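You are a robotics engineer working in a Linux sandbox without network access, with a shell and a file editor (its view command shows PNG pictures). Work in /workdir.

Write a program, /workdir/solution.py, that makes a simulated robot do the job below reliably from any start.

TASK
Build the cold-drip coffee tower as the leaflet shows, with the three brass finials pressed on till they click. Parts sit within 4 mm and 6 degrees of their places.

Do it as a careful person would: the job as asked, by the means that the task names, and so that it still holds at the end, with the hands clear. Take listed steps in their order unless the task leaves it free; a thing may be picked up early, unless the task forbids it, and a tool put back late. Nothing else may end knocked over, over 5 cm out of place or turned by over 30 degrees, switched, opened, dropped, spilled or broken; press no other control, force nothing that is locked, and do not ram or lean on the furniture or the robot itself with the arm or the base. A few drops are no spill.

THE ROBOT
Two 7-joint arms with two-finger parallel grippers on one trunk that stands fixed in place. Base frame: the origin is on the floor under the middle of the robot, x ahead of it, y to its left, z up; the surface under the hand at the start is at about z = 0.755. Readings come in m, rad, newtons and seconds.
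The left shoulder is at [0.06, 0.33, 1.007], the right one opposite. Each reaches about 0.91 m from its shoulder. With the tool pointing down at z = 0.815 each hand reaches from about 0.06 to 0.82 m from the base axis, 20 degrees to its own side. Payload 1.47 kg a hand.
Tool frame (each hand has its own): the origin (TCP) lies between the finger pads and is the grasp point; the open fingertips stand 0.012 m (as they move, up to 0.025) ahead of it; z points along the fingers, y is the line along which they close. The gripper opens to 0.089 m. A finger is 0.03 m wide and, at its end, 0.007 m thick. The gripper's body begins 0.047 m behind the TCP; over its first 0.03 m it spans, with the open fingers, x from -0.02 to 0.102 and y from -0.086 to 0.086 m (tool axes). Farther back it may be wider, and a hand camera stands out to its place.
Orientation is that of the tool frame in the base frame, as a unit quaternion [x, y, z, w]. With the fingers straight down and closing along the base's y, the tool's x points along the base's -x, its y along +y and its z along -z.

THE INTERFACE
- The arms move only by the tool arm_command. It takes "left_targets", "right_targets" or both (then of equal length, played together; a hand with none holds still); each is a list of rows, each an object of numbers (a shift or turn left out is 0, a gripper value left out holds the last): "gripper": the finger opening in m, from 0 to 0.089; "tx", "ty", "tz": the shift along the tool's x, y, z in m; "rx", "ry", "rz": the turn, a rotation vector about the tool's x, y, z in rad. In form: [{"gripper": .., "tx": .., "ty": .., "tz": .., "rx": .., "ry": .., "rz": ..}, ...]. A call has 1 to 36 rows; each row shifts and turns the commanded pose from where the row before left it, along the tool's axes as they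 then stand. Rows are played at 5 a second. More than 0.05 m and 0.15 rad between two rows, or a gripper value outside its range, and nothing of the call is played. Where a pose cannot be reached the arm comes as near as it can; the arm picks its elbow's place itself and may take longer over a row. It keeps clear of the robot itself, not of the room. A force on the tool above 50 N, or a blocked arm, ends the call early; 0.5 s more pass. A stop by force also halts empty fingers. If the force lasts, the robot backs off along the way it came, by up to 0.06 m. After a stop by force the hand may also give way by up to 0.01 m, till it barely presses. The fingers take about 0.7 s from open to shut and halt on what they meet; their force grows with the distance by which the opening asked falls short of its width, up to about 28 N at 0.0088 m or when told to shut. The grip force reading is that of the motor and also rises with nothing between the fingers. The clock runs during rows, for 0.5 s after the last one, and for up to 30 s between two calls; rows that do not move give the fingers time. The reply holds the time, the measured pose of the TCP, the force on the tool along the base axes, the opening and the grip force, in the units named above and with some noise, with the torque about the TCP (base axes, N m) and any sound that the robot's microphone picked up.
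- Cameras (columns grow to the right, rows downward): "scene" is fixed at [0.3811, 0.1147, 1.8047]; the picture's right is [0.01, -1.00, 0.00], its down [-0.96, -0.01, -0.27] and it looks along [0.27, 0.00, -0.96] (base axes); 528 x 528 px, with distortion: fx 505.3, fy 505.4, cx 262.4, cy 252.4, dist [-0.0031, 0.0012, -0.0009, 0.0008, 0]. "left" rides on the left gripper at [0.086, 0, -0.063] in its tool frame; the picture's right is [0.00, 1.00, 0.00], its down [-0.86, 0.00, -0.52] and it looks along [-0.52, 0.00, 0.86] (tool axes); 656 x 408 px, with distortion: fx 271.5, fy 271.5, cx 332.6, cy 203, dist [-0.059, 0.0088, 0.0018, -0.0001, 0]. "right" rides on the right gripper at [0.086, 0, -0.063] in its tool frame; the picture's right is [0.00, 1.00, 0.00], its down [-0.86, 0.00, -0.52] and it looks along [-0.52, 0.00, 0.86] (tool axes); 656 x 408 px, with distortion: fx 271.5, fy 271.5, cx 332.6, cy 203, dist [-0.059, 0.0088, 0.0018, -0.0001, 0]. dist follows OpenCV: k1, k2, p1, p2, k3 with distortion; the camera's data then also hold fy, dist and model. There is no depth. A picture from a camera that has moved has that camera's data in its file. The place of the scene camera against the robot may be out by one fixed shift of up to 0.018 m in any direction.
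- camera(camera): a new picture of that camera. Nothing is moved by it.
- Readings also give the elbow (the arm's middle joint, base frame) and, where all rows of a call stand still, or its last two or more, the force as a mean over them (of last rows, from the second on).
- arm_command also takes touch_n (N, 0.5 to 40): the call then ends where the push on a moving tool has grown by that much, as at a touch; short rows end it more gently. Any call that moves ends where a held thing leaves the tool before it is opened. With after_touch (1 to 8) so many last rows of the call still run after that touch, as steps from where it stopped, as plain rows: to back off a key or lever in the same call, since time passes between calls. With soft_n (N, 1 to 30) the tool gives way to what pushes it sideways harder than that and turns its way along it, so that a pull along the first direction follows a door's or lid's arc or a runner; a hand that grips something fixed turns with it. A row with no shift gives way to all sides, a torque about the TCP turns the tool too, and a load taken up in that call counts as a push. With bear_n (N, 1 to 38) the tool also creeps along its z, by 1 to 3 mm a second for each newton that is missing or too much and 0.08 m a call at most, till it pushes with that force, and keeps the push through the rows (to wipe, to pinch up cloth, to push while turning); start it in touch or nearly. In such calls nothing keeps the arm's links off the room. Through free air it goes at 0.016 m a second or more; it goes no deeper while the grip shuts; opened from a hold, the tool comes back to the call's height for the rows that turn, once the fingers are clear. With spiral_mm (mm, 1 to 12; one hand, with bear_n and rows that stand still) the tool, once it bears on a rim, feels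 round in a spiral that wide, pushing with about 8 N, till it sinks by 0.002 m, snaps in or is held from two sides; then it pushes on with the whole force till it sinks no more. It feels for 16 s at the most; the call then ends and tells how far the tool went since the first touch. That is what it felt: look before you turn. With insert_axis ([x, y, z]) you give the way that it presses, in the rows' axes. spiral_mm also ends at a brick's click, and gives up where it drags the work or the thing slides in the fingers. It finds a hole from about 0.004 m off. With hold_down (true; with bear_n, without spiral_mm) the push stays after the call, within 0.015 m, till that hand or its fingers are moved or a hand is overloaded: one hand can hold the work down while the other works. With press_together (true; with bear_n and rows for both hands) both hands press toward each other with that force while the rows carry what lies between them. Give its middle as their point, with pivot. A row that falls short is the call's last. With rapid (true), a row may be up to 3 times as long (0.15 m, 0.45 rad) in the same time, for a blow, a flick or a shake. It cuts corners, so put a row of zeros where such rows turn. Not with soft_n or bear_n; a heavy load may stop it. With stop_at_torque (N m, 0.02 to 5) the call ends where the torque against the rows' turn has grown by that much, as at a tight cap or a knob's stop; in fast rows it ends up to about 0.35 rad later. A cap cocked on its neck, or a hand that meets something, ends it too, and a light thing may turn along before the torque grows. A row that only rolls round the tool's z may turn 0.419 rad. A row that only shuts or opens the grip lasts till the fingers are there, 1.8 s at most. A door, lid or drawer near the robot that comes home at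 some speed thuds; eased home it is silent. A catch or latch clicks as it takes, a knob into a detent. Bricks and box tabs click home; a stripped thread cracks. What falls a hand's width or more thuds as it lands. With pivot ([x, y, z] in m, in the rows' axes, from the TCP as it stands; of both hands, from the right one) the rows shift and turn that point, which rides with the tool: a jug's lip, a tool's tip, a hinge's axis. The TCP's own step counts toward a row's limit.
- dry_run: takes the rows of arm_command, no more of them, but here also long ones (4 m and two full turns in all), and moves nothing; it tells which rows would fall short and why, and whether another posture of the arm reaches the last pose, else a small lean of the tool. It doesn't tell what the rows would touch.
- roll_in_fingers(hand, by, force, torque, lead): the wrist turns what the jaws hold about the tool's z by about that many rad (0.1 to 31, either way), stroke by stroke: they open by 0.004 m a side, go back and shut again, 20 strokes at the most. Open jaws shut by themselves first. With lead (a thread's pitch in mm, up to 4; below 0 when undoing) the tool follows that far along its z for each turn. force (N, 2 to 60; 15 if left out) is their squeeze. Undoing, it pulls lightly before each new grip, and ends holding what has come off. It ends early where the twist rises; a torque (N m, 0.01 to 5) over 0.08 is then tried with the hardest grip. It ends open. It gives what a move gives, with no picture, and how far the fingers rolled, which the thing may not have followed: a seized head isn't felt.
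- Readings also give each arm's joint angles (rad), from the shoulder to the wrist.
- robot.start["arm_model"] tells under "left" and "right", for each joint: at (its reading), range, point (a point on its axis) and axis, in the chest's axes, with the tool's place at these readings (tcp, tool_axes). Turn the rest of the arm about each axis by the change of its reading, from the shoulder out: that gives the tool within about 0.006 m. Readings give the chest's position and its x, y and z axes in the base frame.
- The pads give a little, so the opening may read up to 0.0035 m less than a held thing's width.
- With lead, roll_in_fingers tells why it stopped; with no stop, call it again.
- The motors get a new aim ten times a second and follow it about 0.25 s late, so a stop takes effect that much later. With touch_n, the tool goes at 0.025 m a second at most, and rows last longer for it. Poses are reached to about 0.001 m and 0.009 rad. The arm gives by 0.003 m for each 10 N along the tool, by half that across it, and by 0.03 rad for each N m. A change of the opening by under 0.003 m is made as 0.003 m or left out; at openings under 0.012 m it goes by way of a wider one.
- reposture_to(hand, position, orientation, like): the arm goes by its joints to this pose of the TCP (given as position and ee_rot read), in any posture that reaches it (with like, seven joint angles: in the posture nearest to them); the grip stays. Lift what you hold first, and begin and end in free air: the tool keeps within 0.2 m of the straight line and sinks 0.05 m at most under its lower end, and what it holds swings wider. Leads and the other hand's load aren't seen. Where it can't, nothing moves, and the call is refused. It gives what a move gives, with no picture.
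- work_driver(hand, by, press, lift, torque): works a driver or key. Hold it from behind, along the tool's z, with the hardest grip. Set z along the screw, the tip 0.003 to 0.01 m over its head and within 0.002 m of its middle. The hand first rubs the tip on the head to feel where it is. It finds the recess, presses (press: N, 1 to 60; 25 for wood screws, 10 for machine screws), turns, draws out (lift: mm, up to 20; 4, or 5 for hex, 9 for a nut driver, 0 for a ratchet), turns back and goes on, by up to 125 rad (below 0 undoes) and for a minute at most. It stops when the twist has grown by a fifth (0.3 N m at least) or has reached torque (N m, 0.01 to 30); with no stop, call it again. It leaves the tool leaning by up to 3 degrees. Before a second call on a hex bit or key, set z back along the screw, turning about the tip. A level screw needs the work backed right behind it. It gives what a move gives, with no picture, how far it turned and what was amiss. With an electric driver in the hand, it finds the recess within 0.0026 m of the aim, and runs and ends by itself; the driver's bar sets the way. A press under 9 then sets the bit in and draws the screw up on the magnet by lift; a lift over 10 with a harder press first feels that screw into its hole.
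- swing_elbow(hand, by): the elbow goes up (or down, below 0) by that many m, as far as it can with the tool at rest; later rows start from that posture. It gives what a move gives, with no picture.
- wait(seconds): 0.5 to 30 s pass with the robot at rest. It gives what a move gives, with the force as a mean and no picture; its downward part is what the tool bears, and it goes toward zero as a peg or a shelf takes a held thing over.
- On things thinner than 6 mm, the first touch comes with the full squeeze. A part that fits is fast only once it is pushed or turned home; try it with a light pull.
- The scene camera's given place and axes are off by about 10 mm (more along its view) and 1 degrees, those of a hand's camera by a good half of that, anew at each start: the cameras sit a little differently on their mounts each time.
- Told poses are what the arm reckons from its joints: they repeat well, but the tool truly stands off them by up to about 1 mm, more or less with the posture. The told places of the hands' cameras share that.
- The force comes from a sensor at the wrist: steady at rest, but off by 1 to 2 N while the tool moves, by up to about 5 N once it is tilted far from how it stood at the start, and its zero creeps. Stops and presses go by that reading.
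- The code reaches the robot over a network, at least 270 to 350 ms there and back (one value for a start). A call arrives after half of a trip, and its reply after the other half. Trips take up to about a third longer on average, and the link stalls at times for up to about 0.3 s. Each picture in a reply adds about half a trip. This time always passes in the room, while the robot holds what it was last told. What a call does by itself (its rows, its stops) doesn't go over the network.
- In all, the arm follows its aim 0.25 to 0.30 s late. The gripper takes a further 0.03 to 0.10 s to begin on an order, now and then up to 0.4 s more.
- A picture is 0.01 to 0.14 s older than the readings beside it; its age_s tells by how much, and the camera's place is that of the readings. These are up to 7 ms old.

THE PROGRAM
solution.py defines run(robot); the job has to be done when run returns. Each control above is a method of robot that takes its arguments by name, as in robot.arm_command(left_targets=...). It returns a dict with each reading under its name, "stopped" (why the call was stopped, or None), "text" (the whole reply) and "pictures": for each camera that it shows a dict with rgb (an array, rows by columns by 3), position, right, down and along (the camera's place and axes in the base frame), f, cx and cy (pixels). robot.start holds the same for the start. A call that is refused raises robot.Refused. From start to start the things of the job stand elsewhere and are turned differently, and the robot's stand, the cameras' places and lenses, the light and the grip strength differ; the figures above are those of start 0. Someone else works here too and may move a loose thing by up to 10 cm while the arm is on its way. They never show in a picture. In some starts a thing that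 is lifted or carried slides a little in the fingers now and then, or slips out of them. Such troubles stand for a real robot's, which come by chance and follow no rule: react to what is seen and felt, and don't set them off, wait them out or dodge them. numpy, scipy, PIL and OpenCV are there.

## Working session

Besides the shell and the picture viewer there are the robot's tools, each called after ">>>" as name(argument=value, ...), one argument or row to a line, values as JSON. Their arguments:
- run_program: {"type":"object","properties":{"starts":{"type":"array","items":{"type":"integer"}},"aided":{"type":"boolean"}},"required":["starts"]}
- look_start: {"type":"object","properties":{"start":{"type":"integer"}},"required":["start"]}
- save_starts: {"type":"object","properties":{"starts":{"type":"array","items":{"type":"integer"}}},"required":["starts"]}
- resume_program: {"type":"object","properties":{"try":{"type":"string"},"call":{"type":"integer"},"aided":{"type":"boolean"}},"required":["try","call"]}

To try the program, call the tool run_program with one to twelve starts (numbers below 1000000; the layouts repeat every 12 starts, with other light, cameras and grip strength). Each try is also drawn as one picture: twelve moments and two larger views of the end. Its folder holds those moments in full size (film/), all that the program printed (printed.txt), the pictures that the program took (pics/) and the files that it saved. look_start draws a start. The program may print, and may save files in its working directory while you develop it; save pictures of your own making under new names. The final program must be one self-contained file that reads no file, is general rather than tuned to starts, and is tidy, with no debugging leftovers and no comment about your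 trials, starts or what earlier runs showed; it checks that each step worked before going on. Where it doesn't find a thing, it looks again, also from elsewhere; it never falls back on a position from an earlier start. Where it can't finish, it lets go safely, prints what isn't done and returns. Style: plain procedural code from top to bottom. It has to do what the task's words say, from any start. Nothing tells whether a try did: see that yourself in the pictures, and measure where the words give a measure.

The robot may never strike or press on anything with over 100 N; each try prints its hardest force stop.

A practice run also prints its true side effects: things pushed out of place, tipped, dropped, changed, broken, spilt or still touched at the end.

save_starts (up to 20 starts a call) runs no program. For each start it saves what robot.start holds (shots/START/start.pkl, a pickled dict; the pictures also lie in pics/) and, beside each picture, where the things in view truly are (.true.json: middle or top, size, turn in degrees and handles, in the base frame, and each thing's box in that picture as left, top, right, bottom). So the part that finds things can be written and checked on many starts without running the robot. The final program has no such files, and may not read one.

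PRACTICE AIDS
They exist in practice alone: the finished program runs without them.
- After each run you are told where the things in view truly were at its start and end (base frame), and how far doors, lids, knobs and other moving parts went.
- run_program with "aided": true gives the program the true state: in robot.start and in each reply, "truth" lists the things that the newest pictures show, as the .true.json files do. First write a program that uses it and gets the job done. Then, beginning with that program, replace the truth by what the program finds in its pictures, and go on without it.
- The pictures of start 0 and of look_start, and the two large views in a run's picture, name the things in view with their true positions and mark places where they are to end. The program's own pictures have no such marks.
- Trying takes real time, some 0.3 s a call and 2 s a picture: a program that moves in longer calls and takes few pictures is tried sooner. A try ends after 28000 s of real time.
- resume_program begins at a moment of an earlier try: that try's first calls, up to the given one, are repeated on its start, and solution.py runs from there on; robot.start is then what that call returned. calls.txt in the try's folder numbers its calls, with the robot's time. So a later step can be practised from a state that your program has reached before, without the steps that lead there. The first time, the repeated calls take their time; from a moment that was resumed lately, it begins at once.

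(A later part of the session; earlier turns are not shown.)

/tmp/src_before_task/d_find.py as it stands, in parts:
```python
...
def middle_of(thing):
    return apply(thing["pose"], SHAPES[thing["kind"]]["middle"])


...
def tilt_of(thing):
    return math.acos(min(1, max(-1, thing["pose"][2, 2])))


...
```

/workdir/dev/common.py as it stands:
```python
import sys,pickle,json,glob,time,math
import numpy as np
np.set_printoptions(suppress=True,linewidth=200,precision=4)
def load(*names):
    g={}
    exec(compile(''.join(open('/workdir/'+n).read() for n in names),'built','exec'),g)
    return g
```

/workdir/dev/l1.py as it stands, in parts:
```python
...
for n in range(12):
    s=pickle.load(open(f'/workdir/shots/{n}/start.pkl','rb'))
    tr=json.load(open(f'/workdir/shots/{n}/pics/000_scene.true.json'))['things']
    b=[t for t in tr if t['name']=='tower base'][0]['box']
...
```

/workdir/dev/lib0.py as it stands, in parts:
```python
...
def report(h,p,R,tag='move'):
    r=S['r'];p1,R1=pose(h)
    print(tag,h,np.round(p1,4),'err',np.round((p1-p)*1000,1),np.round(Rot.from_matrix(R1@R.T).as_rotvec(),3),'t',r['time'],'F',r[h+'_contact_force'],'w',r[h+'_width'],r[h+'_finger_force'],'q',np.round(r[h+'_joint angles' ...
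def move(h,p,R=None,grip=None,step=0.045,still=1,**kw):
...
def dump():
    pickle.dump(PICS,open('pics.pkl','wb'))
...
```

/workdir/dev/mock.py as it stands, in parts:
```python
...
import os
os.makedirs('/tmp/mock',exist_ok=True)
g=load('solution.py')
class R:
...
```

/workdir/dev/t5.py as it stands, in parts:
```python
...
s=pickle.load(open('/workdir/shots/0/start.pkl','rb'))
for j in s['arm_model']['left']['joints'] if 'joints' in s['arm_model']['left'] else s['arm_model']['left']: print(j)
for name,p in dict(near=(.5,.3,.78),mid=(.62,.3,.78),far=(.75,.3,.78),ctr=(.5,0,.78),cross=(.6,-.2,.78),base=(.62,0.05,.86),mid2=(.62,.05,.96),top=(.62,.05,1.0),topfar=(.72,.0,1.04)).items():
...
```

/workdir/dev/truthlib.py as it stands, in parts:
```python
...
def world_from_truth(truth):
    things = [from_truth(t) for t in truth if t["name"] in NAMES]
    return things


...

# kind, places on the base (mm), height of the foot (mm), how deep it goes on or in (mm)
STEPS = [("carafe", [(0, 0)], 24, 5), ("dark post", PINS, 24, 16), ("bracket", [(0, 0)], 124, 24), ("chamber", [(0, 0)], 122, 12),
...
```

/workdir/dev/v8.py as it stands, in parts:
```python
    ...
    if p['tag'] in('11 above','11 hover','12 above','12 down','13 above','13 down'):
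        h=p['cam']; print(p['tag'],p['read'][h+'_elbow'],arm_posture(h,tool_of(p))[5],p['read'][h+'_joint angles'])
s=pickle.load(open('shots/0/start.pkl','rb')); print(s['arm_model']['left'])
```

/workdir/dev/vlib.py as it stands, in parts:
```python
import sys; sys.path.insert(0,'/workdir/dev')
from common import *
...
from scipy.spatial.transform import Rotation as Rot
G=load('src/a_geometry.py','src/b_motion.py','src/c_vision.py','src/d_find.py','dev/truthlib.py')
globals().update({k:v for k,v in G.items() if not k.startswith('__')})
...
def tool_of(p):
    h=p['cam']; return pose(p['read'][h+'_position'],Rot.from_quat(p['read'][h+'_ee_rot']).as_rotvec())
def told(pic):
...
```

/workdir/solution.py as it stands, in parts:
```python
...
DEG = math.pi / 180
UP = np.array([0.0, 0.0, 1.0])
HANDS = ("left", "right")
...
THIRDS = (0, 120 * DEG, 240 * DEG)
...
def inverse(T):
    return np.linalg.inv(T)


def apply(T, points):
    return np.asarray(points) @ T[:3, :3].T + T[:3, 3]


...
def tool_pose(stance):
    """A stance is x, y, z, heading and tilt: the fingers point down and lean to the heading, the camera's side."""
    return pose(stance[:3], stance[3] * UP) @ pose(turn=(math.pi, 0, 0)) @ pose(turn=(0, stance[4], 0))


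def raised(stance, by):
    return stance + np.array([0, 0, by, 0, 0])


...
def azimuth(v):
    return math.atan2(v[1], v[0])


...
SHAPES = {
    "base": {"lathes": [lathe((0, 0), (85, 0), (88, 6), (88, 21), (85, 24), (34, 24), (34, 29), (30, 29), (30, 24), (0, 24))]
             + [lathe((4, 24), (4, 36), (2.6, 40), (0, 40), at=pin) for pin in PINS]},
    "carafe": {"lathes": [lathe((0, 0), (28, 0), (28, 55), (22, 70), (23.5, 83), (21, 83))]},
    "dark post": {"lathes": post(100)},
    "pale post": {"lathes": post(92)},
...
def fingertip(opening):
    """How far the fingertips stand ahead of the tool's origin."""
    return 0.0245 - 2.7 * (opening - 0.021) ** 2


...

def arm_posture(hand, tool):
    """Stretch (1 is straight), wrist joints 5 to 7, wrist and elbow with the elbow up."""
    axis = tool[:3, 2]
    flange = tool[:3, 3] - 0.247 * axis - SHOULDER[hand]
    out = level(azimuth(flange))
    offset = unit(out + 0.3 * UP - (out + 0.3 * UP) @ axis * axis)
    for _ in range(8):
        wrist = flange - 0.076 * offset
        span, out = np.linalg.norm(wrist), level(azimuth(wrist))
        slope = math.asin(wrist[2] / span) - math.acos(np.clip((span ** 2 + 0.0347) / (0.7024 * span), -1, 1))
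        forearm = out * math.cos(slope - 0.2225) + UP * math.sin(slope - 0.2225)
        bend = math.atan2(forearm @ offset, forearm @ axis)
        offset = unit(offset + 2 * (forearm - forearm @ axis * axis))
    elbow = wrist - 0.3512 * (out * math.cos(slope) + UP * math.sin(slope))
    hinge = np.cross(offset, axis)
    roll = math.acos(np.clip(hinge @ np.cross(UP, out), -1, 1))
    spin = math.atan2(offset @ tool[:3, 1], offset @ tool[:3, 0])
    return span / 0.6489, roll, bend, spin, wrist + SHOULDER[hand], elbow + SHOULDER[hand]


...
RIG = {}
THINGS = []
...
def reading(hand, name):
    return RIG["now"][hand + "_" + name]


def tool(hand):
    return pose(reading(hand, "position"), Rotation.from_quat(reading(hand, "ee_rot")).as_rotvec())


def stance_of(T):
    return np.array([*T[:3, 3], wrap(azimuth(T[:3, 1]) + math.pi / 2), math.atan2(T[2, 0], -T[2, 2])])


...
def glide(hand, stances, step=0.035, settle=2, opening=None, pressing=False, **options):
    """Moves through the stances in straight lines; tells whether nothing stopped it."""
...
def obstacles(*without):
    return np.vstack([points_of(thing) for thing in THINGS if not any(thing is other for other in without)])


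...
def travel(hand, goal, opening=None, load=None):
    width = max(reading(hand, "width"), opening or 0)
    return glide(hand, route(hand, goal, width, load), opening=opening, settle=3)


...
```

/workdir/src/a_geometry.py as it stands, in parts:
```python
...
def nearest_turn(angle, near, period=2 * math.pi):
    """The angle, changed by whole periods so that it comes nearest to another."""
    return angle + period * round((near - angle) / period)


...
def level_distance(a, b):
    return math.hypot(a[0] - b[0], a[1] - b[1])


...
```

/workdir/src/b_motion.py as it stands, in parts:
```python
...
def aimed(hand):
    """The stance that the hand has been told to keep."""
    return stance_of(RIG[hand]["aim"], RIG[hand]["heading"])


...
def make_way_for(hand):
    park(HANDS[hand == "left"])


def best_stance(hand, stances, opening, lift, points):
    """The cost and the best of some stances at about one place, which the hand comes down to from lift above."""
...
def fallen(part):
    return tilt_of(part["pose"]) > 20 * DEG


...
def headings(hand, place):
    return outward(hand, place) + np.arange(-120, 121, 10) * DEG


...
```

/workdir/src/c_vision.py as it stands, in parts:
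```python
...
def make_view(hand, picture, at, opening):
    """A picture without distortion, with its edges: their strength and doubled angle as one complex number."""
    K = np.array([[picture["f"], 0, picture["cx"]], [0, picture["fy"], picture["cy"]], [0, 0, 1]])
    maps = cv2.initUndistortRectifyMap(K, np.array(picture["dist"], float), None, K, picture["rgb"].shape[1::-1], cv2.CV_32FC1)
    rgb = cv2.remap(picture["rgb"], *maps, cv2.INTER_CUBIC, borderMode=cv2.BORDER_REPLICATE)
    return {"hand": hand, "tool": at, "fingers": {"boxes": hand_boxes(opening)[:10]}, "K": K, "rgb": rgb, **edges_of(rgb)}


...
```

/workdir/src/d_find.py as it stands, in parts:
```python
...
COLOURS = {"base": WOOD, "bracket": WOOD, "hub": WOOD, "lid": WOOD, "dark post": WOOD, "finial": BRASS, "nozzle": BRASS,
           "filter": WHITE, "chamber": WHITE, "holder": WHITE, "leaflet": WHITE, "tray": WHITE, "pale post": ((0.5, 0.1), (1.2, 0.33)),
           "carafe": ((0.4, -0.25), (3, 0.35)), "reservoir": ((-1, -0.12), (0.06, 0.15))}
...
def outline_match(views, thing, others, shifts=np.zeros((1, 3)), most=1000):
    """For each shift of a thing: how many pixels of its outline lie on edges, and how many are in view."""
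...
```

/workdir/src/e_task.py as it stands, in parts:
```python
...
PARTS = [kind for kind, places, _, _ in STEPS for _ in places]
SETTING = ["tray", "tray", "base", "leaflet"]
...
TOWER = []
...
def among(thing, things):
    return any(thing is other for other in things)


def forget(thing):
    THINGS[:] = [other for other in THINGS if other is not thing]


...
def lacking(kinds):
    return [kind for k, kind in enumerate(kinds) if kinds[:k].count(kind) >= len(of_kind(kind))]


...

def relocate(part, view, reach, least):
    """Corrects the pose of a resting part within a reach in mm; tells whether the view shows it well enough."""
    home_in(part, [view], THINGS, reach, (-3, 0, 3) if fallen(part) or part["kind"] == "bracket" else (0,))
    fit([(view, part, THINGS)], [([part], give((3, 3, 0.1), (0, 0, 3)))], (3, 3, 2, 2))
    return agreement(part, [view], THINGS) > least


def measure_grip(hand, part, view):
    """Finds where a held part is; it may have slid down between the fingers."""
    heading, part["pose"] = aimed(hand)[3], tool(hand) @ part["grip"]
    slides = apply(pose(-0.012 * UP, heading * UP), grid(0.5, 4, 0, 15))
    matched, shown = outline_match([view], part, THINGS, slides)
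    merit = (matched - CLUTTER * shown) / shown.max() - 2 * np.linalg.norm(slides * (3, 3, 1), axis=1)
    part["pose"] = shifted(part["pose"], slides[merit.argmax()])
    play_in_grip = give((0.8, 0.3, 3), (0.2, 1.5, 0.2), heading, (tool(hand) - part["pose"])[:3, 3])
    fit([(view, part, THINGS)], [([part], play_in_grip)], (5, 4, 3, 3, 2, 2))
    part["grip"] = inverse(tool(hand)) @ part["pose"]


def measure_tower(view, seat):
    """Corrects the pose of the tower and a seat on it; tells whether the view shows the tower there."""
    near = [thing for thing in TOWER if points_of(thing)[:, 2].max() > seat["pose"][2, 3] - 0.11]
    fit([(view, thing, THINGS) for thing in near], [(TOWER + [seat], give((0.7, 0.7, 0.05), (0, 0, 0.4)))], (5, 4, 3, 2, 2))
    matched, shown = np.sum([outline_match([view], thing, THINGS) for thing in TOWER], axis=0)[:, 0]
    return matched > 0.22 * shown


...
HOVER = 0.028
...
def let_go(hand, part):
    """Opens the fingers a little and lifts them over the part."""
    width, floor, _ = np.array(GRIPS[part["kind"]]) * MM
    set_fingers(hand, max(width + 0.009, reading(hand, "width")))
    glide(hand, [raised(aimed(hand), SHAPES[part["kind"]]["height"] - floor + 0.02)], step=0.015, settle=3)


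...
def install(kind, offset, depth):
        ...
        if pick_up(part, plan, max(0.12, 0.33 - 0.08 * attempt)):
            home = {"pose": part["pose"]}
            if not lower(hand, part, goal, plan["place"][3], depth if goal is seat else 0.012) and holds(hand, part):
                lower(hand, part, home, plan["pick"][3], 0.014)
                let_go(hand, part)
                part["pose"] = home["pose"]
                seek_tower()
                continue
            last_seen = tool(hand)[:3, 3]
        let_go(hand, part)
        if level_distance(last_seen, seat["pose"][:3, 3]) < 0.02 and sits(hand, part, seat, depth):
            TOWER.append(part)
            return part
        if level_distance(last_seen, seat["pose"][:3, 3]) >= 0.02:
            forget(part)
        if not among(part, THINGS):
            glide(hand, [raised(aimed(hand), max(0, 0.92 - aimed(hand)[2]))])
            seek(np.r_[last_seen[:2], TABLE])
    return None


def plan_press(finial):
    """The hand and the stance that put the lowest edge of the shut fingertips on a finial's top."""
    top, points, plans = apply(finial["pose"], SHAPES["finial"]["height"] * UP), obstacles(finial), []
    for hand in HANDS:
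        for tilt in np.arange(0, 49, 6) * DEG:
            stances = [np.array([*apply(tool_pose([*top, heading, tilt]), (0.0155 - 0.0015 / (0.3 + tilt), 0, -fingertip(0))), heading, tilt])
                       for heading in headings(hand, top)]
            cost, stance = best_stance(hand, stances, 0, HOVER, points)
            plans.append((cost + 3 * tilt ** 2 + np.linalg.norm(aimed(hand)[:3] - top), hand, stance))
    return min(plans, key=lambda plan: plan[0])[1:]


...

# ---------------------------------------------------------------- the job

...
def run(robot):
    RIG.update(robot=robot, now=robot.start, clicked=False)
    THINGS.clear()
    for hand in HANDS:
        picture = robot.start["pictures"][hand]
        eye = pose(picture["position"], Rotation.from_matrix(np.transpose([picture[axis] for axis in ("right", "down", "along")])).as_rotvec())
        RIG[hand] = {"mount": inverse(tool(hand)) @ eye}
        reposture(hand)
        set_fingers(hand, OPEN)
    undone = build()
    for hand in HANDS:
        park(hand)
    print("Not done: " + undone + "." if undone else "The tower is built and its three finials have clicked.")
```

```bash
cd /workdir; python - <<'E'
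s=open('src/e_task.py').read()
a=s.index('def plan_press('); b=s.index('# ---------------------------------------------------------------- the job')
s=s[:a]+'''def pressing_stance(finial, heading, tilt):
    """The stance that has the shut fingertips on a finial's top: their face or, if they lean, its lowest edge."""
    top = apply(finial["pose"], SHAPES["finial"]["height"] * UP)
    back = (0.0075 if tilt < 15 * DEG else 0.0145, 0, -fingertip(0))
    return np.array([*apply(tool_pose([*top, heading, tilt]), back), heading, tilt])


def plan_press(finial):
    place, points, plans = finial["pose"][:3, 3], obstacles(finial), []
    for hand in HANDS:
        for tilt in np.arange(0, 49, 6) * DEG:
            stances = [pressing_stance(finial, heading, tilt) for heading in headings(hand, place)]
            cost, stance = best_stance(hand, stances, 0, HOVER, points)
            plans.append((cost + 2 * tilt ** 2 + 2 * np.linalg.norm(aimed(hand)[:3] - place), hand, stance))
    return min(plans, key=lambda plan: plan[0])[1:]


def press_home(finial):
    """Presses on a finial, harder step by step, till it clicks; tells whether it did."""
    for most in (38, 44):
        if RIG["clicked"]:
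            break
        hand, stance = plan_press(finial)
        make_way_for(hand)
        if not travel(hand, raised(stance, HOVER), 0.0):
            continue
        unloaded, push = reading(hand, "contact_force"), np.zeros(3)
        measure_tower(look(hand), {"pose": finial["pose"]})
        stance = pressing_stance(finial, *stance[3:])
        if not glide(hand, [raised(stance, 0.015), raised(stance, -0.006)], step=0.003, settle=0, touch_n=3):
            touching = aimed(hand)
            while not RIG["clicked"] and push[2] < most and aimed(hand)[2] > touching[2] - 0.06 and tool(hand)[2, 3] > stance[2] - 0.008:
                step = np.r_[np.clip(push[:2] * 0.0001, -0.001, 0.001), -min(0.003, (most + 4 - push[2]) * 0.0003), 0, 0]
                if not glide(hand, [aimed(hand) + step], step=0.002, pressing=True):
                    break
                push = reading(hand, "contact_force") - unloaded
            glide(hand, [touching], step=0.008, pressing=True)
        glide(hand, [raised(stance, HOVER)], step=0.01)
    return RIG["clicked"]


'''+s[b:]
s=s.replace('''            last_seen = tool(hand)[:3, 3]
        let_go(hand, part)
        if level_distance(last_seen, seat["pose"][:3, 3]) < 0.02 and sits(hand, part, seat, depth):
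            TOWER.append(part)
            return part
        if level_distance(last_seen, seat["pose"][:3, 3]) >= 0.02:
            forget(part)
''','''            last_seen = (tool(hand) @ part["grip"])[:3, 3]
        let_go(hand, part)
        if level_distance(last_seen, seat["pose"][:3, 3]) > 0.02:
            forget(part)
        elif sits(hand, part, seat, depth):
            TOWER.append(part)
            return part
''')
s=s.replace('''        RIG[hand] = {"mount": inverse(tool(hand)) @ eye}
        reposture''','''        RIG[hand] = {"mount": inverse(tool(hand)) @ eye}
    for hand in HANDS:
        reposture''')
open('src/e_task.py','w').write(s)
E
cat > dev/trace.py <<'E'


# ======== development logging
import pickle, time, traceback, builtins
LOG, PICS, BRIEF, DEV = [], [], [], {"truth": None, "tag": "", "t0": time.time()}
np.set_printoptions(suppress=True, linewidth=220, precision=4)


def note(*a, brief=False):
    line = "%6.1f " % RIG["now"]["time"] + " ".join(str(x) for x in a)
    LOG.append(line)
    if brief:
        BRIEF.append(line)


def mm(v):
    return np.round(np.asarray(v) * 1000, 1)


def versus(part):
    if not DEV["truth"]:
        return ""
    c = [t for t in world_from_truth(DEV["truth"]) if t["kind"] == part["kind"]]
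    if not c:
        return "no truth"
    t = min(c, key=lambda t: np.linalg.norm(t["centre"] - middle_of(part)))
    d = middle_of(part) - (t["centre"] if t["tilt"] > 8 else middle_of(t))
    if np.linalg.norm(d) > .04 and part["kind"] == "finial":
        return "no truth"
    yaw = " yaw %.1f" % (nearest_turn(azimuth(part["pose"][:3, 0]) - azimuth(t["pose"][:3, 0]), 0, THIRDS[1]) / DEG) if part["kind"] in ("base", "bracket") else ""
    return "err %s tilt %.1f/%s%s" % (mm(d), tilt_of(part["pose"]) / DEG, t["tilt"], yaw)


def wrapped(name):
    def deco(f):
        inner = globals()[name]
        globals()[name] = lambda *a, **k: f(inner, *a, **k)
    return deco


@wrapped("order")
def _(inner, control, **k):
    r = inner(control, **k)
    hand = k.get("hand") or ("left" if "left_targets" in k else "right")
    now = RIG["now"]
    rows = k.get(hand + "_targets", ())
    sag = arm_posture(hand, tool(hand))[5] - reading(hand, "elbow")
    note("   ", control[:7], hand[0], len(rows) or np.round(k.get("by", 0), 3), mm(tool(hand)[:3, 3]), np.round(stance_of(tool(hand))[3:] / DEG, 1), "F", reading(hand, "contact_force"), "w", mm(reading(hand, "width")),
         reading(hand, "finger_force"), "q", reading(hand, "joint angles").round(1), "sag", mm(sag).round(), now.get("heard") or "", (now.get("stopped") or "")[:90], "" if r or now.get("stopped") else "REFUSED")
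    if now.get("heard") and now["heard"] != "snap" or now.get("stopped") and "touch_n" not in k:
        note("!!", DEV["tag"], now.get("heard"), (now.get("stopped") or "")[:80], brief=True)
    return r


def look(hand):
    r = RIG["robot"].camera(camera=hand)
    DEV["truth"] = r.get("truth")
    if r.get("heard"):
        note("!! heard in camera call", r["heard"], brief=True)
    PICS.append(dict(tag="%d %s" % (len(PICS), DEV["tag"]), cam=hand, pic=r["pictures"][hand], truth=r.get("truth"), things=[dict(t) for t in THINGS],
                     tower=[among(t, TOWER) for t in THINGS], mount=RIG[hand]["mount"], read={k: v for k, v in RIG["now"].items() if k not in ("pictures", "text", "truth")}))
    note("  pic", len(PICS) - 1)
    return make_view(hand, r["pictures"][hand], tool(hand), float(reading(hand, "width")))


@wrapped("survey")
def _(inner):
    DEV["tag"] = "survey"
    r = inner()
    DEV["truth"] = RIG["robot"].start.get("truth")
    for t in THINGS:
        if "agreement" in t:
            note("  ", t["kind"], mm(t["pose"][:3, 3]), "%.2f" % t["agreement"], "tilt %.0f yaw %.0f" % (tilt_of(t["pose"]) / DEG, azimuth(t["pose"][:3, 0]) / DEG), versus(t))
    note("survey", r, "pics", len(PICS), "lacking", lacking(SETTING + PARTS + ["holder"]), "real %.0f s" % (time.time() - DEV["t0"]), brief=True)
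    return r


@wrapped("recognise")
def _(inner, views, wanted, *a):
    n, t0 = len(THINGS), time.time()
    inner(views, wanted, *a)
    note("recognise", len(wanted), "%.0f s" % (time.time() - t0), [(t["kind"], mm(middle_of(t)).round().tolist(), round(tilt_of(t["pose"]) / DEG), round(t["agreement"], 2)) for t in THINGS[n:]] if len(wanted) < 4 else "",
         brief=DEV["tag"] != "survey")


@wrapped("choose")
def _(inner, kind, seat, depth):
    t0 = time.time()
    r = inner(kind, seat, depth)
    DEV["tag"] = "%s#%d" % (kind, len(TOWER))
    if r:
        part, goal, p = r
        note("==", DEV["tag"], p["hand"], "open", mm(p["opening"]), "pick", mm(p["pick"][:3]).round(), np.round(p["pick"][3:] / DEG), "place", mm(p["place"][:3]).round(), np.round(p["place"][3:] / DEG),
             "seat" if goal is seat else "SPOT", "%.1f s" % (time.time() - t0), brief=fallen(part))
    return r


@wrapped("relocate")
def _(inner, part, view, reach, least):
    before = part["pose"]
    r = inner(part, view, reach, least)
    note("  relocate", r, "a %.2f" % agreement(part, [view], THINGS), "moved", mm(part["pose"][:3, 3] - before[:3, 3]), versus(part))
    if not r:
        note("!!", DEV["tag"], "not there, a %.2f" % agreement(part, [view], THINGS), versus(part), brief=True)
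    return r


@wrapped("measure_grip")
def _(inner, hand, part, view):
    before = tool(hand) @ part["grip"]
    inner(hand, part, view)
    d = part["pose"][:3, 3] - before[:3, 3]
    note("  grip", DEV["tag"], "a %.2f" % agreement(part, [view], THINGS), "slid", mm(d), versus(part), brief=np.linalg.norm(d) > .006)


@wrapped("measure_tower")
def _(inner, view, seat):
    before = seat["pose"]
    r = inner(view, seat)
    m, s = np.sum([outline_match([view], thing, THINGS) for thing in TOWER], axis=0)[:, 0]
    note("  tower", r, "a %.2f" % (m / s), "seat moved", mm(seat["pose"][:3, 3] - before[:3, 3]), versus(TOWER[0]), brief=not r)
    return r


@wrapped("lower")
def _(inner, hand, part, seat, heading, depth):
    n = len(PICS)
    r = inner(hand, part, seat, heading, depth)
    note("  lower", DEV["tag"], r, "tries", len(PICS) - n, "foot-seat", mm((tool(hand) @ part["grip"] - seat["pose"])[:3, 3]), brief=not r or len(PICS) - n > 1)
    return r


@wrapped("sits")
def _(inner, hand, part, seat, depth):
    n, keep = len(PICS), []
    global agreement
    plain = agreement
    def spy(thing, views, others):
        a = plain(thing, views, others)
        keep.append("a %.2f off %s tilt %.1f" % (a, mm((thing["pose"] - seat["pose"])[:3, 3]), tilt_of(thing["pose"]) / DEG))
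        return a
    agreement = spy
    r = inner(hand, part, seat, depth)
    agreement = plain
    note("  sits", DEV["tag"], r, keep, versus(part), brief=not r or len(PICS) - n > 1)
    return r


@wrapped("press_home")
def _(inner, finial):
    n = len(LOG)
    r = inner(finial)
    note("  press", r, "calls", len(LOG) - n, brief=not r)
    return r


def run(robot, inner=run):
    try:
        inner(robot)
    except Exception:
        BRIEF.append(traceback.format_exc()[-900:])
    finally:
        pickle.dump(PICS, open("pics.pkl", "wb"))
        open("log.txt", "w").write("\n".join(LOG) + "\n")
        print("\n".join(line[:170] for line in BRIEF[-14:]) if len(BRIEF[-1]) < 400 else BRIEF[-1])
        print("real %.0f s" % (time.time() - DEV["t0"]))
E
python - <<'E'
s=open('/workdir/dev/truthlib.py').read()
open('/workdir/dev/truthlib.py','w').write(s[:s.index('# kind, places on the base')].rstrip()+'\n')
s=open('/workdir/dev/vlib.py').read()
open('/workdir/dev/vlib.py','w').write(s.replace("'src/d_find.py',","'src/d_find.py','src/e_task.py',"))
E
cat > dev/build.sh <<'E'
#!/bin/bash
cd /workdir; cat src/[a-e]_*.py > solution.py
if [ "$1" = dev ]; then cat dev/truthlib.py dev/trace.py $2 >> solution.py; fi
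python -m py_compile solution.py && wc -l solution.py
E
chmod +x dev/build.sh; dev/build.sh dev
cat > dev/mock2.py <<'E'
import sys; sys.path.insert(0,'/workdir/dev')
from common import *
from scipy.spatial.transform import Rotation as Rot
import os
os.makedirs('/tmp/mock',exist_ok=True)
g=load('solution.py')
class R:
    Refused=ValueError
    def __init__(s,n):
        s.start=pickle.load(open(f'/workdir/shots/{n}/start.pkl','rb')); s.start['truth']=json.load(open(f'/workdir/shots/{n}/pics/000_scene.true.json'))['things']
        s.r={k:v for k,v in s.start.items() if k not in('arm_model',)}; s.r['text']=''; s.r['stopped']=None
    def reposture_to(s,hand,position,orientation,like):
        s.r[hand+'_position']=position; s.r[hand+'_ee_rot']=orientation; s.r[hand+'_joint angles']=like; return s.r
    def swing_elbow(s,hand,by): return s.r
    def arm_command(s,left_targets=None,right_targets=None,**k):
        h='left' if left_targets else 'right'; rows=left_targets or right_targets
        p=np.array(s.r[h+'_position']); Q=Rot.from_quat(s.r[h+'_ee_rot'])
        assert len(rows)<=36
        for r in rows:
            t=[r.get(k,0) for k in('tx','ty','tz')]; w=[r.get(k,0) for k in('rx','ry','rz')]
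            assert np.linalg.norm(t)<=.05 and np.linalg.norm(w)<=.15,(t,w)
            p=p+Q.apply(t); Q=Q*Rot.from_rotvec(w); s.r['time']+=.2
            if 'gripper' in r: s.r[h+'_width']=r['gripper']+.009*(len(rows)==2); s.r[h+'_finger_force']=20
        s.r['time']+=.8
        s.r['stopped']='touch' if k.get('touch_n') in(3,4) and len(rows)<36 else None
        s.r['heard']='snap' if len(rows)==4 and abs(rows[0].get('tz',0))<.002 else None
        if s.r['stopped']: p=p+[0,0,.01 if k['touch_n']==4 else .006]
        s.r[h+'_position']=p; s.r[h+'_ee_rot']=Q.as_quat(); s.r[h+'_elbow']=g['arm_posture'](h,g['pose'](p,Q.as_rotvec()))[5]; return s.r
    def camera(s,camera): return s.start
n=int(sys.argv[1]); r=R(n); os.chdir('/tmp/mock')
def survey():
    g['tour']()
    run=[x for x in sorted(glob.glob('/tmp/sv_*.pkl')) if int(x.split('start')[1][:-4])%12==n][0]
    T=pickle.load(open(run,'rb'))[0]; b=[t for t in T if t['kind']=='base'][0]['pose'][:3,3]
    T+=[{'kind':'leaflet','pose':g['pose'](b+[.135,0,0])}]+[{'kind':'tray','pose':g['pose'](b+[-.025,y,0])} for y in(-.3,.3)]
    for k in g['lacking'].__call__(g['PARTS']) if g['THINGS'].extend(T) is None else (): T2={'kind':k,'pose':g['pose']((b[0]+.03+.04*(k=='pale post'),b[1]+.43-.05*(k=='pale post'),.76))}; g['THINGS'].append(T2)
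    g['TOWER'][:]=g['of_kind']('base'); return True
g['survey']=survey
g['relocate']=lambda *a:True
g['measure_grip']=lambda *a:None
g['measure_tower']=lambda *a:True
def sits(hand,part,seat,depth): part['pose']=seat['pose']; return True
g['sits']=sits
t=time.time(); g['run'](r); print(time.time()-t, r.r['time'])
print('\n'.join(l for l in g['LOG'] if '==' in l))
E
python dev/mock2.py 10
```

```text
1451 solution.py
Not done: placing the nozzle, reservoir, lid.
 444.0 == nozzle#15 left open 46.4 pick [ 470. -125.  783.] [-185.  -18.] place [ 662. -154.  805.] [-58.  28.] SPOT 3.1 s
 487.2 recognise 3 7 s []
 518.8 recognise 3 65 s [('lid', [879.0, -560.0, 773.0], 149, 0.38)]
 552.8 recognise 2 12 s []
real 144 s
143.85040497779846 552.7999999999919
  35.6 == carafe#1 right open 76.0 pick [716. -63. 811.] [-18.  24.] place [666. 130. 831.] [37. 24.] seat 0.5 s
  58.8 == dark post#2 left open 42.0 pick [686. 378. 857.] [-26.  18.] place [730. 136. 875.] [-16.  18.] seat 0.3 s
  86.4 == dark post#3 left open 42.0 pick [683. 466. 856.] [12. 12.] place [637.  75. 874.] [-4. 12.] seat 0.8 s
 111.0 == dark post#4 left open 42.0 pick [697. 562. 855.] [20. 12.] place [632. 188. 874.] [-34.  12.] seat 0.2 s
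 136.0 == bracket#5 left open 40.0 pick [627. 343. 790.] [122.  24.] place [644. 171. 910.] [-57.  24.] seat 0.6 s
 165.4 == chamber#6 right open 72.0 pick [ 714. -152.  816.] [-35.  30.] place [665. 129. 934.] [37. 30.] seat 0.5 s
 193.0 == filter#7 right open 32.6 pick [579. -65. 839.] [-23.  36.] place [665. 129. 972.] [47. 36.] seat 2.4 s
 219.4 == pale post#8 left open 42.0 pick [736. 330. 850.] [40. 24.] place [729. 137. 978.] [-16.  24.] seat 0.3 s
 247.6 == pale post#9 left open 42.0 pick [734. 423. 847.] [ 8. 12.] place [637.  76. 976.] [-24.  12.] seat 0.2 s
 272.6 == pale post#10 left open 42.0 pick [735. 512. 848.] [15. 18.] place [630. 188. 977.] [-14.  18.] seat 0.1 s
 297.4 == bracket#11 left open 40.0 pick [611. 515. 790.] [182.  24.] place [ 644.  171. 1012.] [-57.  24.] seat 0.4 s
 330.8 == finial#12 left open 39.0 pick [ 640. -105.  792.] [-77.  24.] place [ 731.  136. 1023.] [-16.  24.] seat 7.9 s
 365.2 == finial#13 right open 39.0 pick [ 639. -161.  792.] [77. 24.] place [ 636.   73. 1023.] [35. 24.] seat 3.7 s
 402.4 == finial#14 right open 39.0 pick [ 636. -205.  792.] [-48.  36.] place [ 630.  184. 1023.] [42. 36.] seat 1.9 s
 444.0 == nozzle#15 left open 46.4 pick [ 470. -125.  783.] [-185.  -18.] place [ 662. -154.  805.] [-58.  28.] SPOT 3.1 s
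```

>>> run_program(
  starts=[10,3,25,0],
  aided=true,
)

```text
start 10: the program ran to its end; ended at 894 s after 340 calls; force stops 0; side effects: none; picture: runs/008_start10/film.png
truly, at the start (base frame, m): tower base middle [0.667, 0.132, 0.775], turned -87.0 degrees; dark post middle [0.68, 0.571, 0.822], turned -88.0 degrees; pale post middle [0.731, 0.521, 0.818], turned -88.0 degrees; dark post middle [0.684, 0.466, 0.822], turned -88.0 degrees; pale post middle [0.735, 0.423, 0.818], turned -88.0 degrees; dark post middle [0.688, 0.376, 0.822], turned -88.0 degrees; pale post middle [0.739, 0.333, 0.818], turned -88.0 degrees; tower bracket middle [0.58, 0.512, 0.765], turned -88.0 degrees; tower bracket middle [0.609, 0.395, 0.765], turned -28.0 degrees; amber carafe middle [0.719, -0.063, 0.801], turned -91.0 degrees; coffee chamber middle [0.717, -0.153, 0.794], turned -91.0 degrees; ceramic filter middle [0.584, -0.066, 0.793], turned -91.0 degrees; drip nozzle middle [0.499, -0.127, 0.775], turned -155.0 degrees; water reservoir middle [0.715, -0.243, 0.803], turned -91.0 degrees; reservoir lid middle [0.58, -0.246, 0.773], turned -91.0 degrees; brass finial middle [0.64, -0.107, 0.773], turned -91.0 degrees
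truly, at the end (base frame, m): tower base middle [0.667, 0.132, 0.775], turned -87.0 degrees; dark post middle [0.633, 0.186, 0.841], turned -142.0 degrees; pale post middle [0.633, 0.187, 0.947], turned -107.0 degrees; dark post middle [0.638, 0.075, 0.841], turned -104.0 degrees; pale post middle [0.638, 0.075, 0.947], turned -120.0 degrees; dark post middle [0.732, 0.135, 0.841], turned -138.0 degrees; pale post middle [0.732, 0.135, 0.947], turned -144.0 degrees; tower bracket middle [0.684, 0.133, 0.986], turned -87.0 degrees; tower bracket middle [0.66, 0.118, 0.884], turned 153.0 degrees; amber carafe middle [0.668, 0.133, 0.82], turned -30.0 degrees; coffee chamber middle [0.667, 0.133, 0.911], turned -18.0 degrees; ceramic filter middle [0.667, 0.133, 0.926], turned -21.0 degrees; drip nozzle middle [0.668, 0.133, 0.989], turned -154.0 degrees; water reservoir middle [0.668, 0.133, 1.039], turned 9.0 degrees; reservoir lid middle [0.668, 0.133, 1.088], turned -3.0 degrees; brass finial middle [0.732, 0.135, 1.004], turned -30.0 degrees
The tower is built and its three finials have clicked.
  48.9 survey True pics 10 lacking [] real 217 s
  83.4 !! carafe#1 not there, a 0.04 err [48.  -7.6 -0.2] tilt 0.0/0
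 101.0 recognise 1 12 s [('carafe', [665.0, -50.0, 802.0], 0, 0.71)]
 653.7 == nozzle#15 left open 46.4 pick [ 471. -125.  783.] [-185.  -18.] place [660. -96. 805.] [ 3. 28.] SPOT 3.2 s
 712.4 recognise 1 1 s [('nozzle', [641.0, -98.0, 777.0], 43, 0.71)]
 712.4 == nozzle#15 right open 46.4 pick [666. -99. 801.] [ -2. -12.] place [ 670.  134. 1024.] [37. 31.] seat 2.3 s
 748.1   lower nozzle#15 False tries 0 foot-seat [ -47.5 -233.3  -43. ]
 779.0 == nozzle#15 right open 46.4 pick [667. -99. 801.] [ -3. -12.] place [ 670.  134. 1024.] [37. 31.] seat 2.6 s
real 1495 s

start 3: the program ran to its end; ended at 961 s after 364 calls; force stops 0; side effects: none; picture: runs/008_start3/film.png
truly, at the start (base frame, m): tower base middle [0.611, -0.031, 0.775], turned -86.0 degrees; dark post middle [0.642, 0.373, 0.822], turned -96.0 degrees; pale post middle [0.685, 0.315, 0.818], turned -96.0 degrees; dark post middle [0.631, 0.268, 0.822], turned -96.0 degrees; pale post middle [0.675, 0.218, 0.818], turned -96.0 degrees; dark post middle [0.621, 0.179, 0.822], turned -96.0 degrees; pale post middle [0.665, 0.129, 0.818], turned -96.0 degrees; tower bracket middle [0.535, 0.33, 0.765], turned -96.0 degrees; tower bracket middle [0.546, 0.21, 0.765], turned -36.0 degrees; amber carafe middle [0.66, -0.25, 0.801], turned -90.0 degrees; coffee chamber middle [0.66, -0.34, 0.794], turned -90.0 degrees; ceramic filter middle [0.525, -0.255, 0.793], turned -90.0 degrees; drip nozzle middle [0.48, -0.302, 0.778], turned -70.0 degrees; water reservoir middle [0.66, -0.43, 0.803], turned -90.0 degrees; reservoir lid middle [0.525, -0.435, 0.773], turned -90.0 degrees; brass finial middle [0.582, -0.295, 0.773], turned -90.0 degrees
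truly, at the end (base frame, m): tower base middle [0.611, -0.031, 0.775], turned -86.0 degrees; dark post middle [0.575, 0.023, 0.841], turned -141.0 degrees; pale post middle [0.575, 0.023, 0.947], turned -126.0 degrees; dark post middle [0.583, -0.088, 0.841], turned -150.0 degrees; pale post middle [0.584, -0.088, 0.947], turned -85.0 degrees; dark post middle [0.675, -0.026, 0.841], turned -142.0 degrees; pale post middle [0.675, -0.026, 0.947], turned -58.0 degrees; tower bracket middle [0.628, -0.029, 0.986], turned -86.0 degrees; tower bracket middle [0.602, -0.017, 0.884], turned 34.0 degrees; amber carafe middle [0.612, -0.031, 0.82], turned -29.0 degrees; coffee chamber middle [0.611, -0.031, 0.911], turned -64.0 degrees; ceramic filter middle [0.612, -0.031, 0.926], turned -40.0 degrees; drip nozzle middle [0.612, -0.03, 0.989], turned -42.0 degrees; water reservoir middle [0.612, -0.03, 1.039], turned -2.0 degrees; reservoir lid middle [0.612, -0.031, 1.088], turned -106.0 degrees; brass finial middle [0.675, -0.026, 1.004], turned -127.0 degrees
The tower is built and its three finials have clicked.
  49.5 survey True pics 10 lacking [] real 209 s
 242.2 !! chamber#6 not there, a 0.03 err [ 24.8 -46.1  -0. ] tilt 0.0/0
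 256.4 recognise 1 8 s [('chamber', [637.0, -287.0, 794.0], 0, 0.54)]
 622.5 == nozzle#15 right open 46.4 pick [ 498. -279.  798.] [ 54. -24.] place [ 609.  -37. 1024.] [68. 41.] seat 1.4 s
 647.1 !! nozzle#15 None stopped in row 5 (right hand): the held thing left the tool; the commanded pose 
 647.1   lower nozzle#15 False tries 0 foot-seat [-145.7 -290.9  -38.3]
 661.4 recognise 2 6 s [('nozzle', [481.0, -311.0, 777.0], 42, 0.68)]
 704.4 recognise 1 15 s [('reservoir', [661.0, -430.0, 803.0], 0, 0.69)]
 704.4 == nozzle#15 right open 46.4 pick [ 483. -316.  802.] [-63.  48.] place [547. 216. 799.] [20. 24.] SPOT 14.9 s
 790.2 recognise 1 1 s [('nozzle', [527.0, 208.0, 776.0], 42, 0.69)]
 790.2 == nozzle#15 left open 46.4 pick [549. 214. 801.] [ 16. -24.] place [ 611.  -31. 1024.] [-33.  18.] seat 1.0 s
 887.0 !! lid#17 thud stopped in row 20 (right hand): the held thing left the tool; the commanded pose
 887.0   lower lid#17 False tries 0 foot-seat [-20.6 -99.9  28.2]
 907.9 recognise 1 5 s [('lid', [568.0, -156.0, 768.0], 0, 0.8)]
real 1583 s

start 25: the program ran to its end; ended at 254 s after 94 calls; force stops 0; side effects: none; picture: runs/008_start25/film.png
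truly, at the start (base frame, m): tower base middle [0.677, -0.034, 0.775], turned -97.0 degrees; dark post middle [0.679, 0.369, 0.822], turned -87.0 degrees; pale post middle [0.731, 0.319, 0.818], turned -87.0 degrees; dark post middle [0.685, 0.264, 0.822], turned -87.0 degrees; pale post middle [0.736, 0.222, 0.818], turned -87.0 degrees; dark post middle [0.69, 0.174, 0.822], turned -87.0 degrees; pale post middle [0.742, 0.132, 0.818], turned -87.0 degrees; tower bracket middle [0.58, 0.309, 0.765], turned -87.0 degrees; tower bracket middle [0.611, 0.192, 0.765], turned -27.0 degrees; amber carafe middle [0.71, -0.25, 0.801], turned -90.0 degrees; coffee chamber middle [0.71, -0.34, 0.794], turned -90.0 degrees; ceramic filter middle [0.575, -0.255, 0.793], turned -90.0 degrees; drip nozzle middle [0.657, -0.498, 0.775], turned -119.0 degrees; water reservoir middle [0.71, -0.43, 0.803], turned -90.0 degrees; reservoir lid middle [0.575, -0.435, 0.773], turned -90.0 degrees; brass finial middle [0.632, -0.295, 0.773], turned -90.0 degrees
truly, at the end (base frame, m): tower base middle [0.677, -0.034, 0.775], turned -97.0 degrees; dark post middle [0.638, -0.086, 0.841], turned -66.0 degrees; pale post middle [0.731, 0.319, 0.818], turned -87.0 degrees; dark post middle [0.652, 0.024, 0.841], turned -118.0 degrees; pale post middle [0.736, 0.222, 0.818], turned -87.0 degrees; dark post middle [0.741, -0.042, 0.841], turned -145.0 degrees; pale post middle [0.742, 0.132, 0.818], turned -87.0 degrees; tower bracket middle [0.58, 0.309, 0.765], turned -87.0 degrees; tower bracket middle [0.671, -0.019, 0.884], turned 23.0 degrees; amber carafe middle [0.677, -0.034, 0.82], turned -72.0 degrees; coffee chamber middle [0.71, -0.34, 0.794], turned -90.0 degrees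; ceramic filter middle [0.575, -0.255, 0.793], turned -90.0 degrees; drip nozzle middle [0.657, -0.498, 0.775], turned -119.0 degrees; water reservoir middle [0.71, -0.43, 0.803], turned -90.0 degrees; reservoir lid middle [0.575, -0.435, 0.773], turned -90.0 degrees; brass finial middle [0.632, -0.295, 0.773], turned -90.0 degrees
Not done: placing the chamber, filter, pale post, bracket, finial, nozzle, reservoir, lid.
  51.2 survey True pics 10 lacking [] real 257 s
real 535 s

start 0: the program ran to its end; ended at 326 s after 124 calls; force stops 0; side effects: none; picture: runs/008_start0/film.png
truly, at the start (base frame, m): tower base middle [0.677, 0.092, 0.775], turned -93.0 degrees; dark post middle [0.684, 0.523, 0.822], turned -89.0 degrees; pale post middle [0.735, 0.472, 0.818], turned -89.0 degrees; dark post middle [0.687, 0.418, 0.822], turned -89.0 degrees; pale post middle [0.737, 0.374, 0.818], turned -89.0 degrees; dark post middle [0.689, 0.328, 0.822], turned -89.0 degrees; pale post middle [0.739, 0.284, 0.818], turned -89.0 degrees; tower bracket middle [0.584, 0.466, 0.765], turned -89.0 degrees; tower bracket middle [0.611, 0.349, 0.765], turned -29.0 degrees; amber carafe middle [0.713, -0.115, 0.801], turned -92.0 degrees; coffee chamber middle [0.71, -0.205, 0.794], turned -92.0 degrees; ceramic filter middle [0.578, -0.116, 0.793], turned -92.0 degrees; drip nozzle middle [0.779, -0.202, 0.775], turned -89.0 degrees; water reservoir middle [0.708, -0.295, 0.803], turned -92.0 degrees; reservoir lid middle [0.573, -0.296, 0.773], turned -92.0 degrees; brass finial middle [0.634, -0.158, 0.773], turned -92.0 degrees
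truly, at the end (base frame, m): tower base middle [0.677, 0.092, 0.775], turned -93.0 degrees; dark post middle [0.641, 0.039, 0.841], turned -112.0 degrees; pale post middle [0.735, 0.472, 0.818], turned -89.0 degrees; dark post middle [0.648, 0.149, 0.841], turned -134.0 degrees; pale post middle [0.737, 0.374, 0.818], turned -89.0 degrees; dark post middle [0.741, 0.088, 0.841], turned -77.0 degrees; pale post middle [0.739, 0.284, 0.818], turned -89.0 degrees; tower bracket middle [0.692, 0.091, 0.884], turned -94.0 degrees; tower bracket middle [0.66, 0.347, 0.765], turned -32.0 degrees; amber carafe middle [0.677, 0.092, 0.82], turned -56.0 degrees; coffee chamber middle [0.71, -0.205, 0.794], turned -92.0 degrees; ceramic filter middle [0.578, -0.116, 0.793], turned -92.0 degrees; drip nozzle middle [0.779, -0.202, 0.775], turned -89.0 degrees; water reservoir middle [0.708, -0.295, 0.803], turned -92.0 degrees; reservoir lid middle [0.573, -0.296, 0.773], turned -92.0 degrees; brass finial middle [0.634, -0.158, 0.773], turned -92.0 degrees
Not done: placing the chamber, filter, pale post, bracket, finial, nozzle, reservoir, lid.
 123.4 survey True pics 20 lacking [] real 347 s
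 276.1 recognise 1 1 s [('bracket', [650.0, 333.0, 765.0], 0, 0.56)]
real 646 s
```

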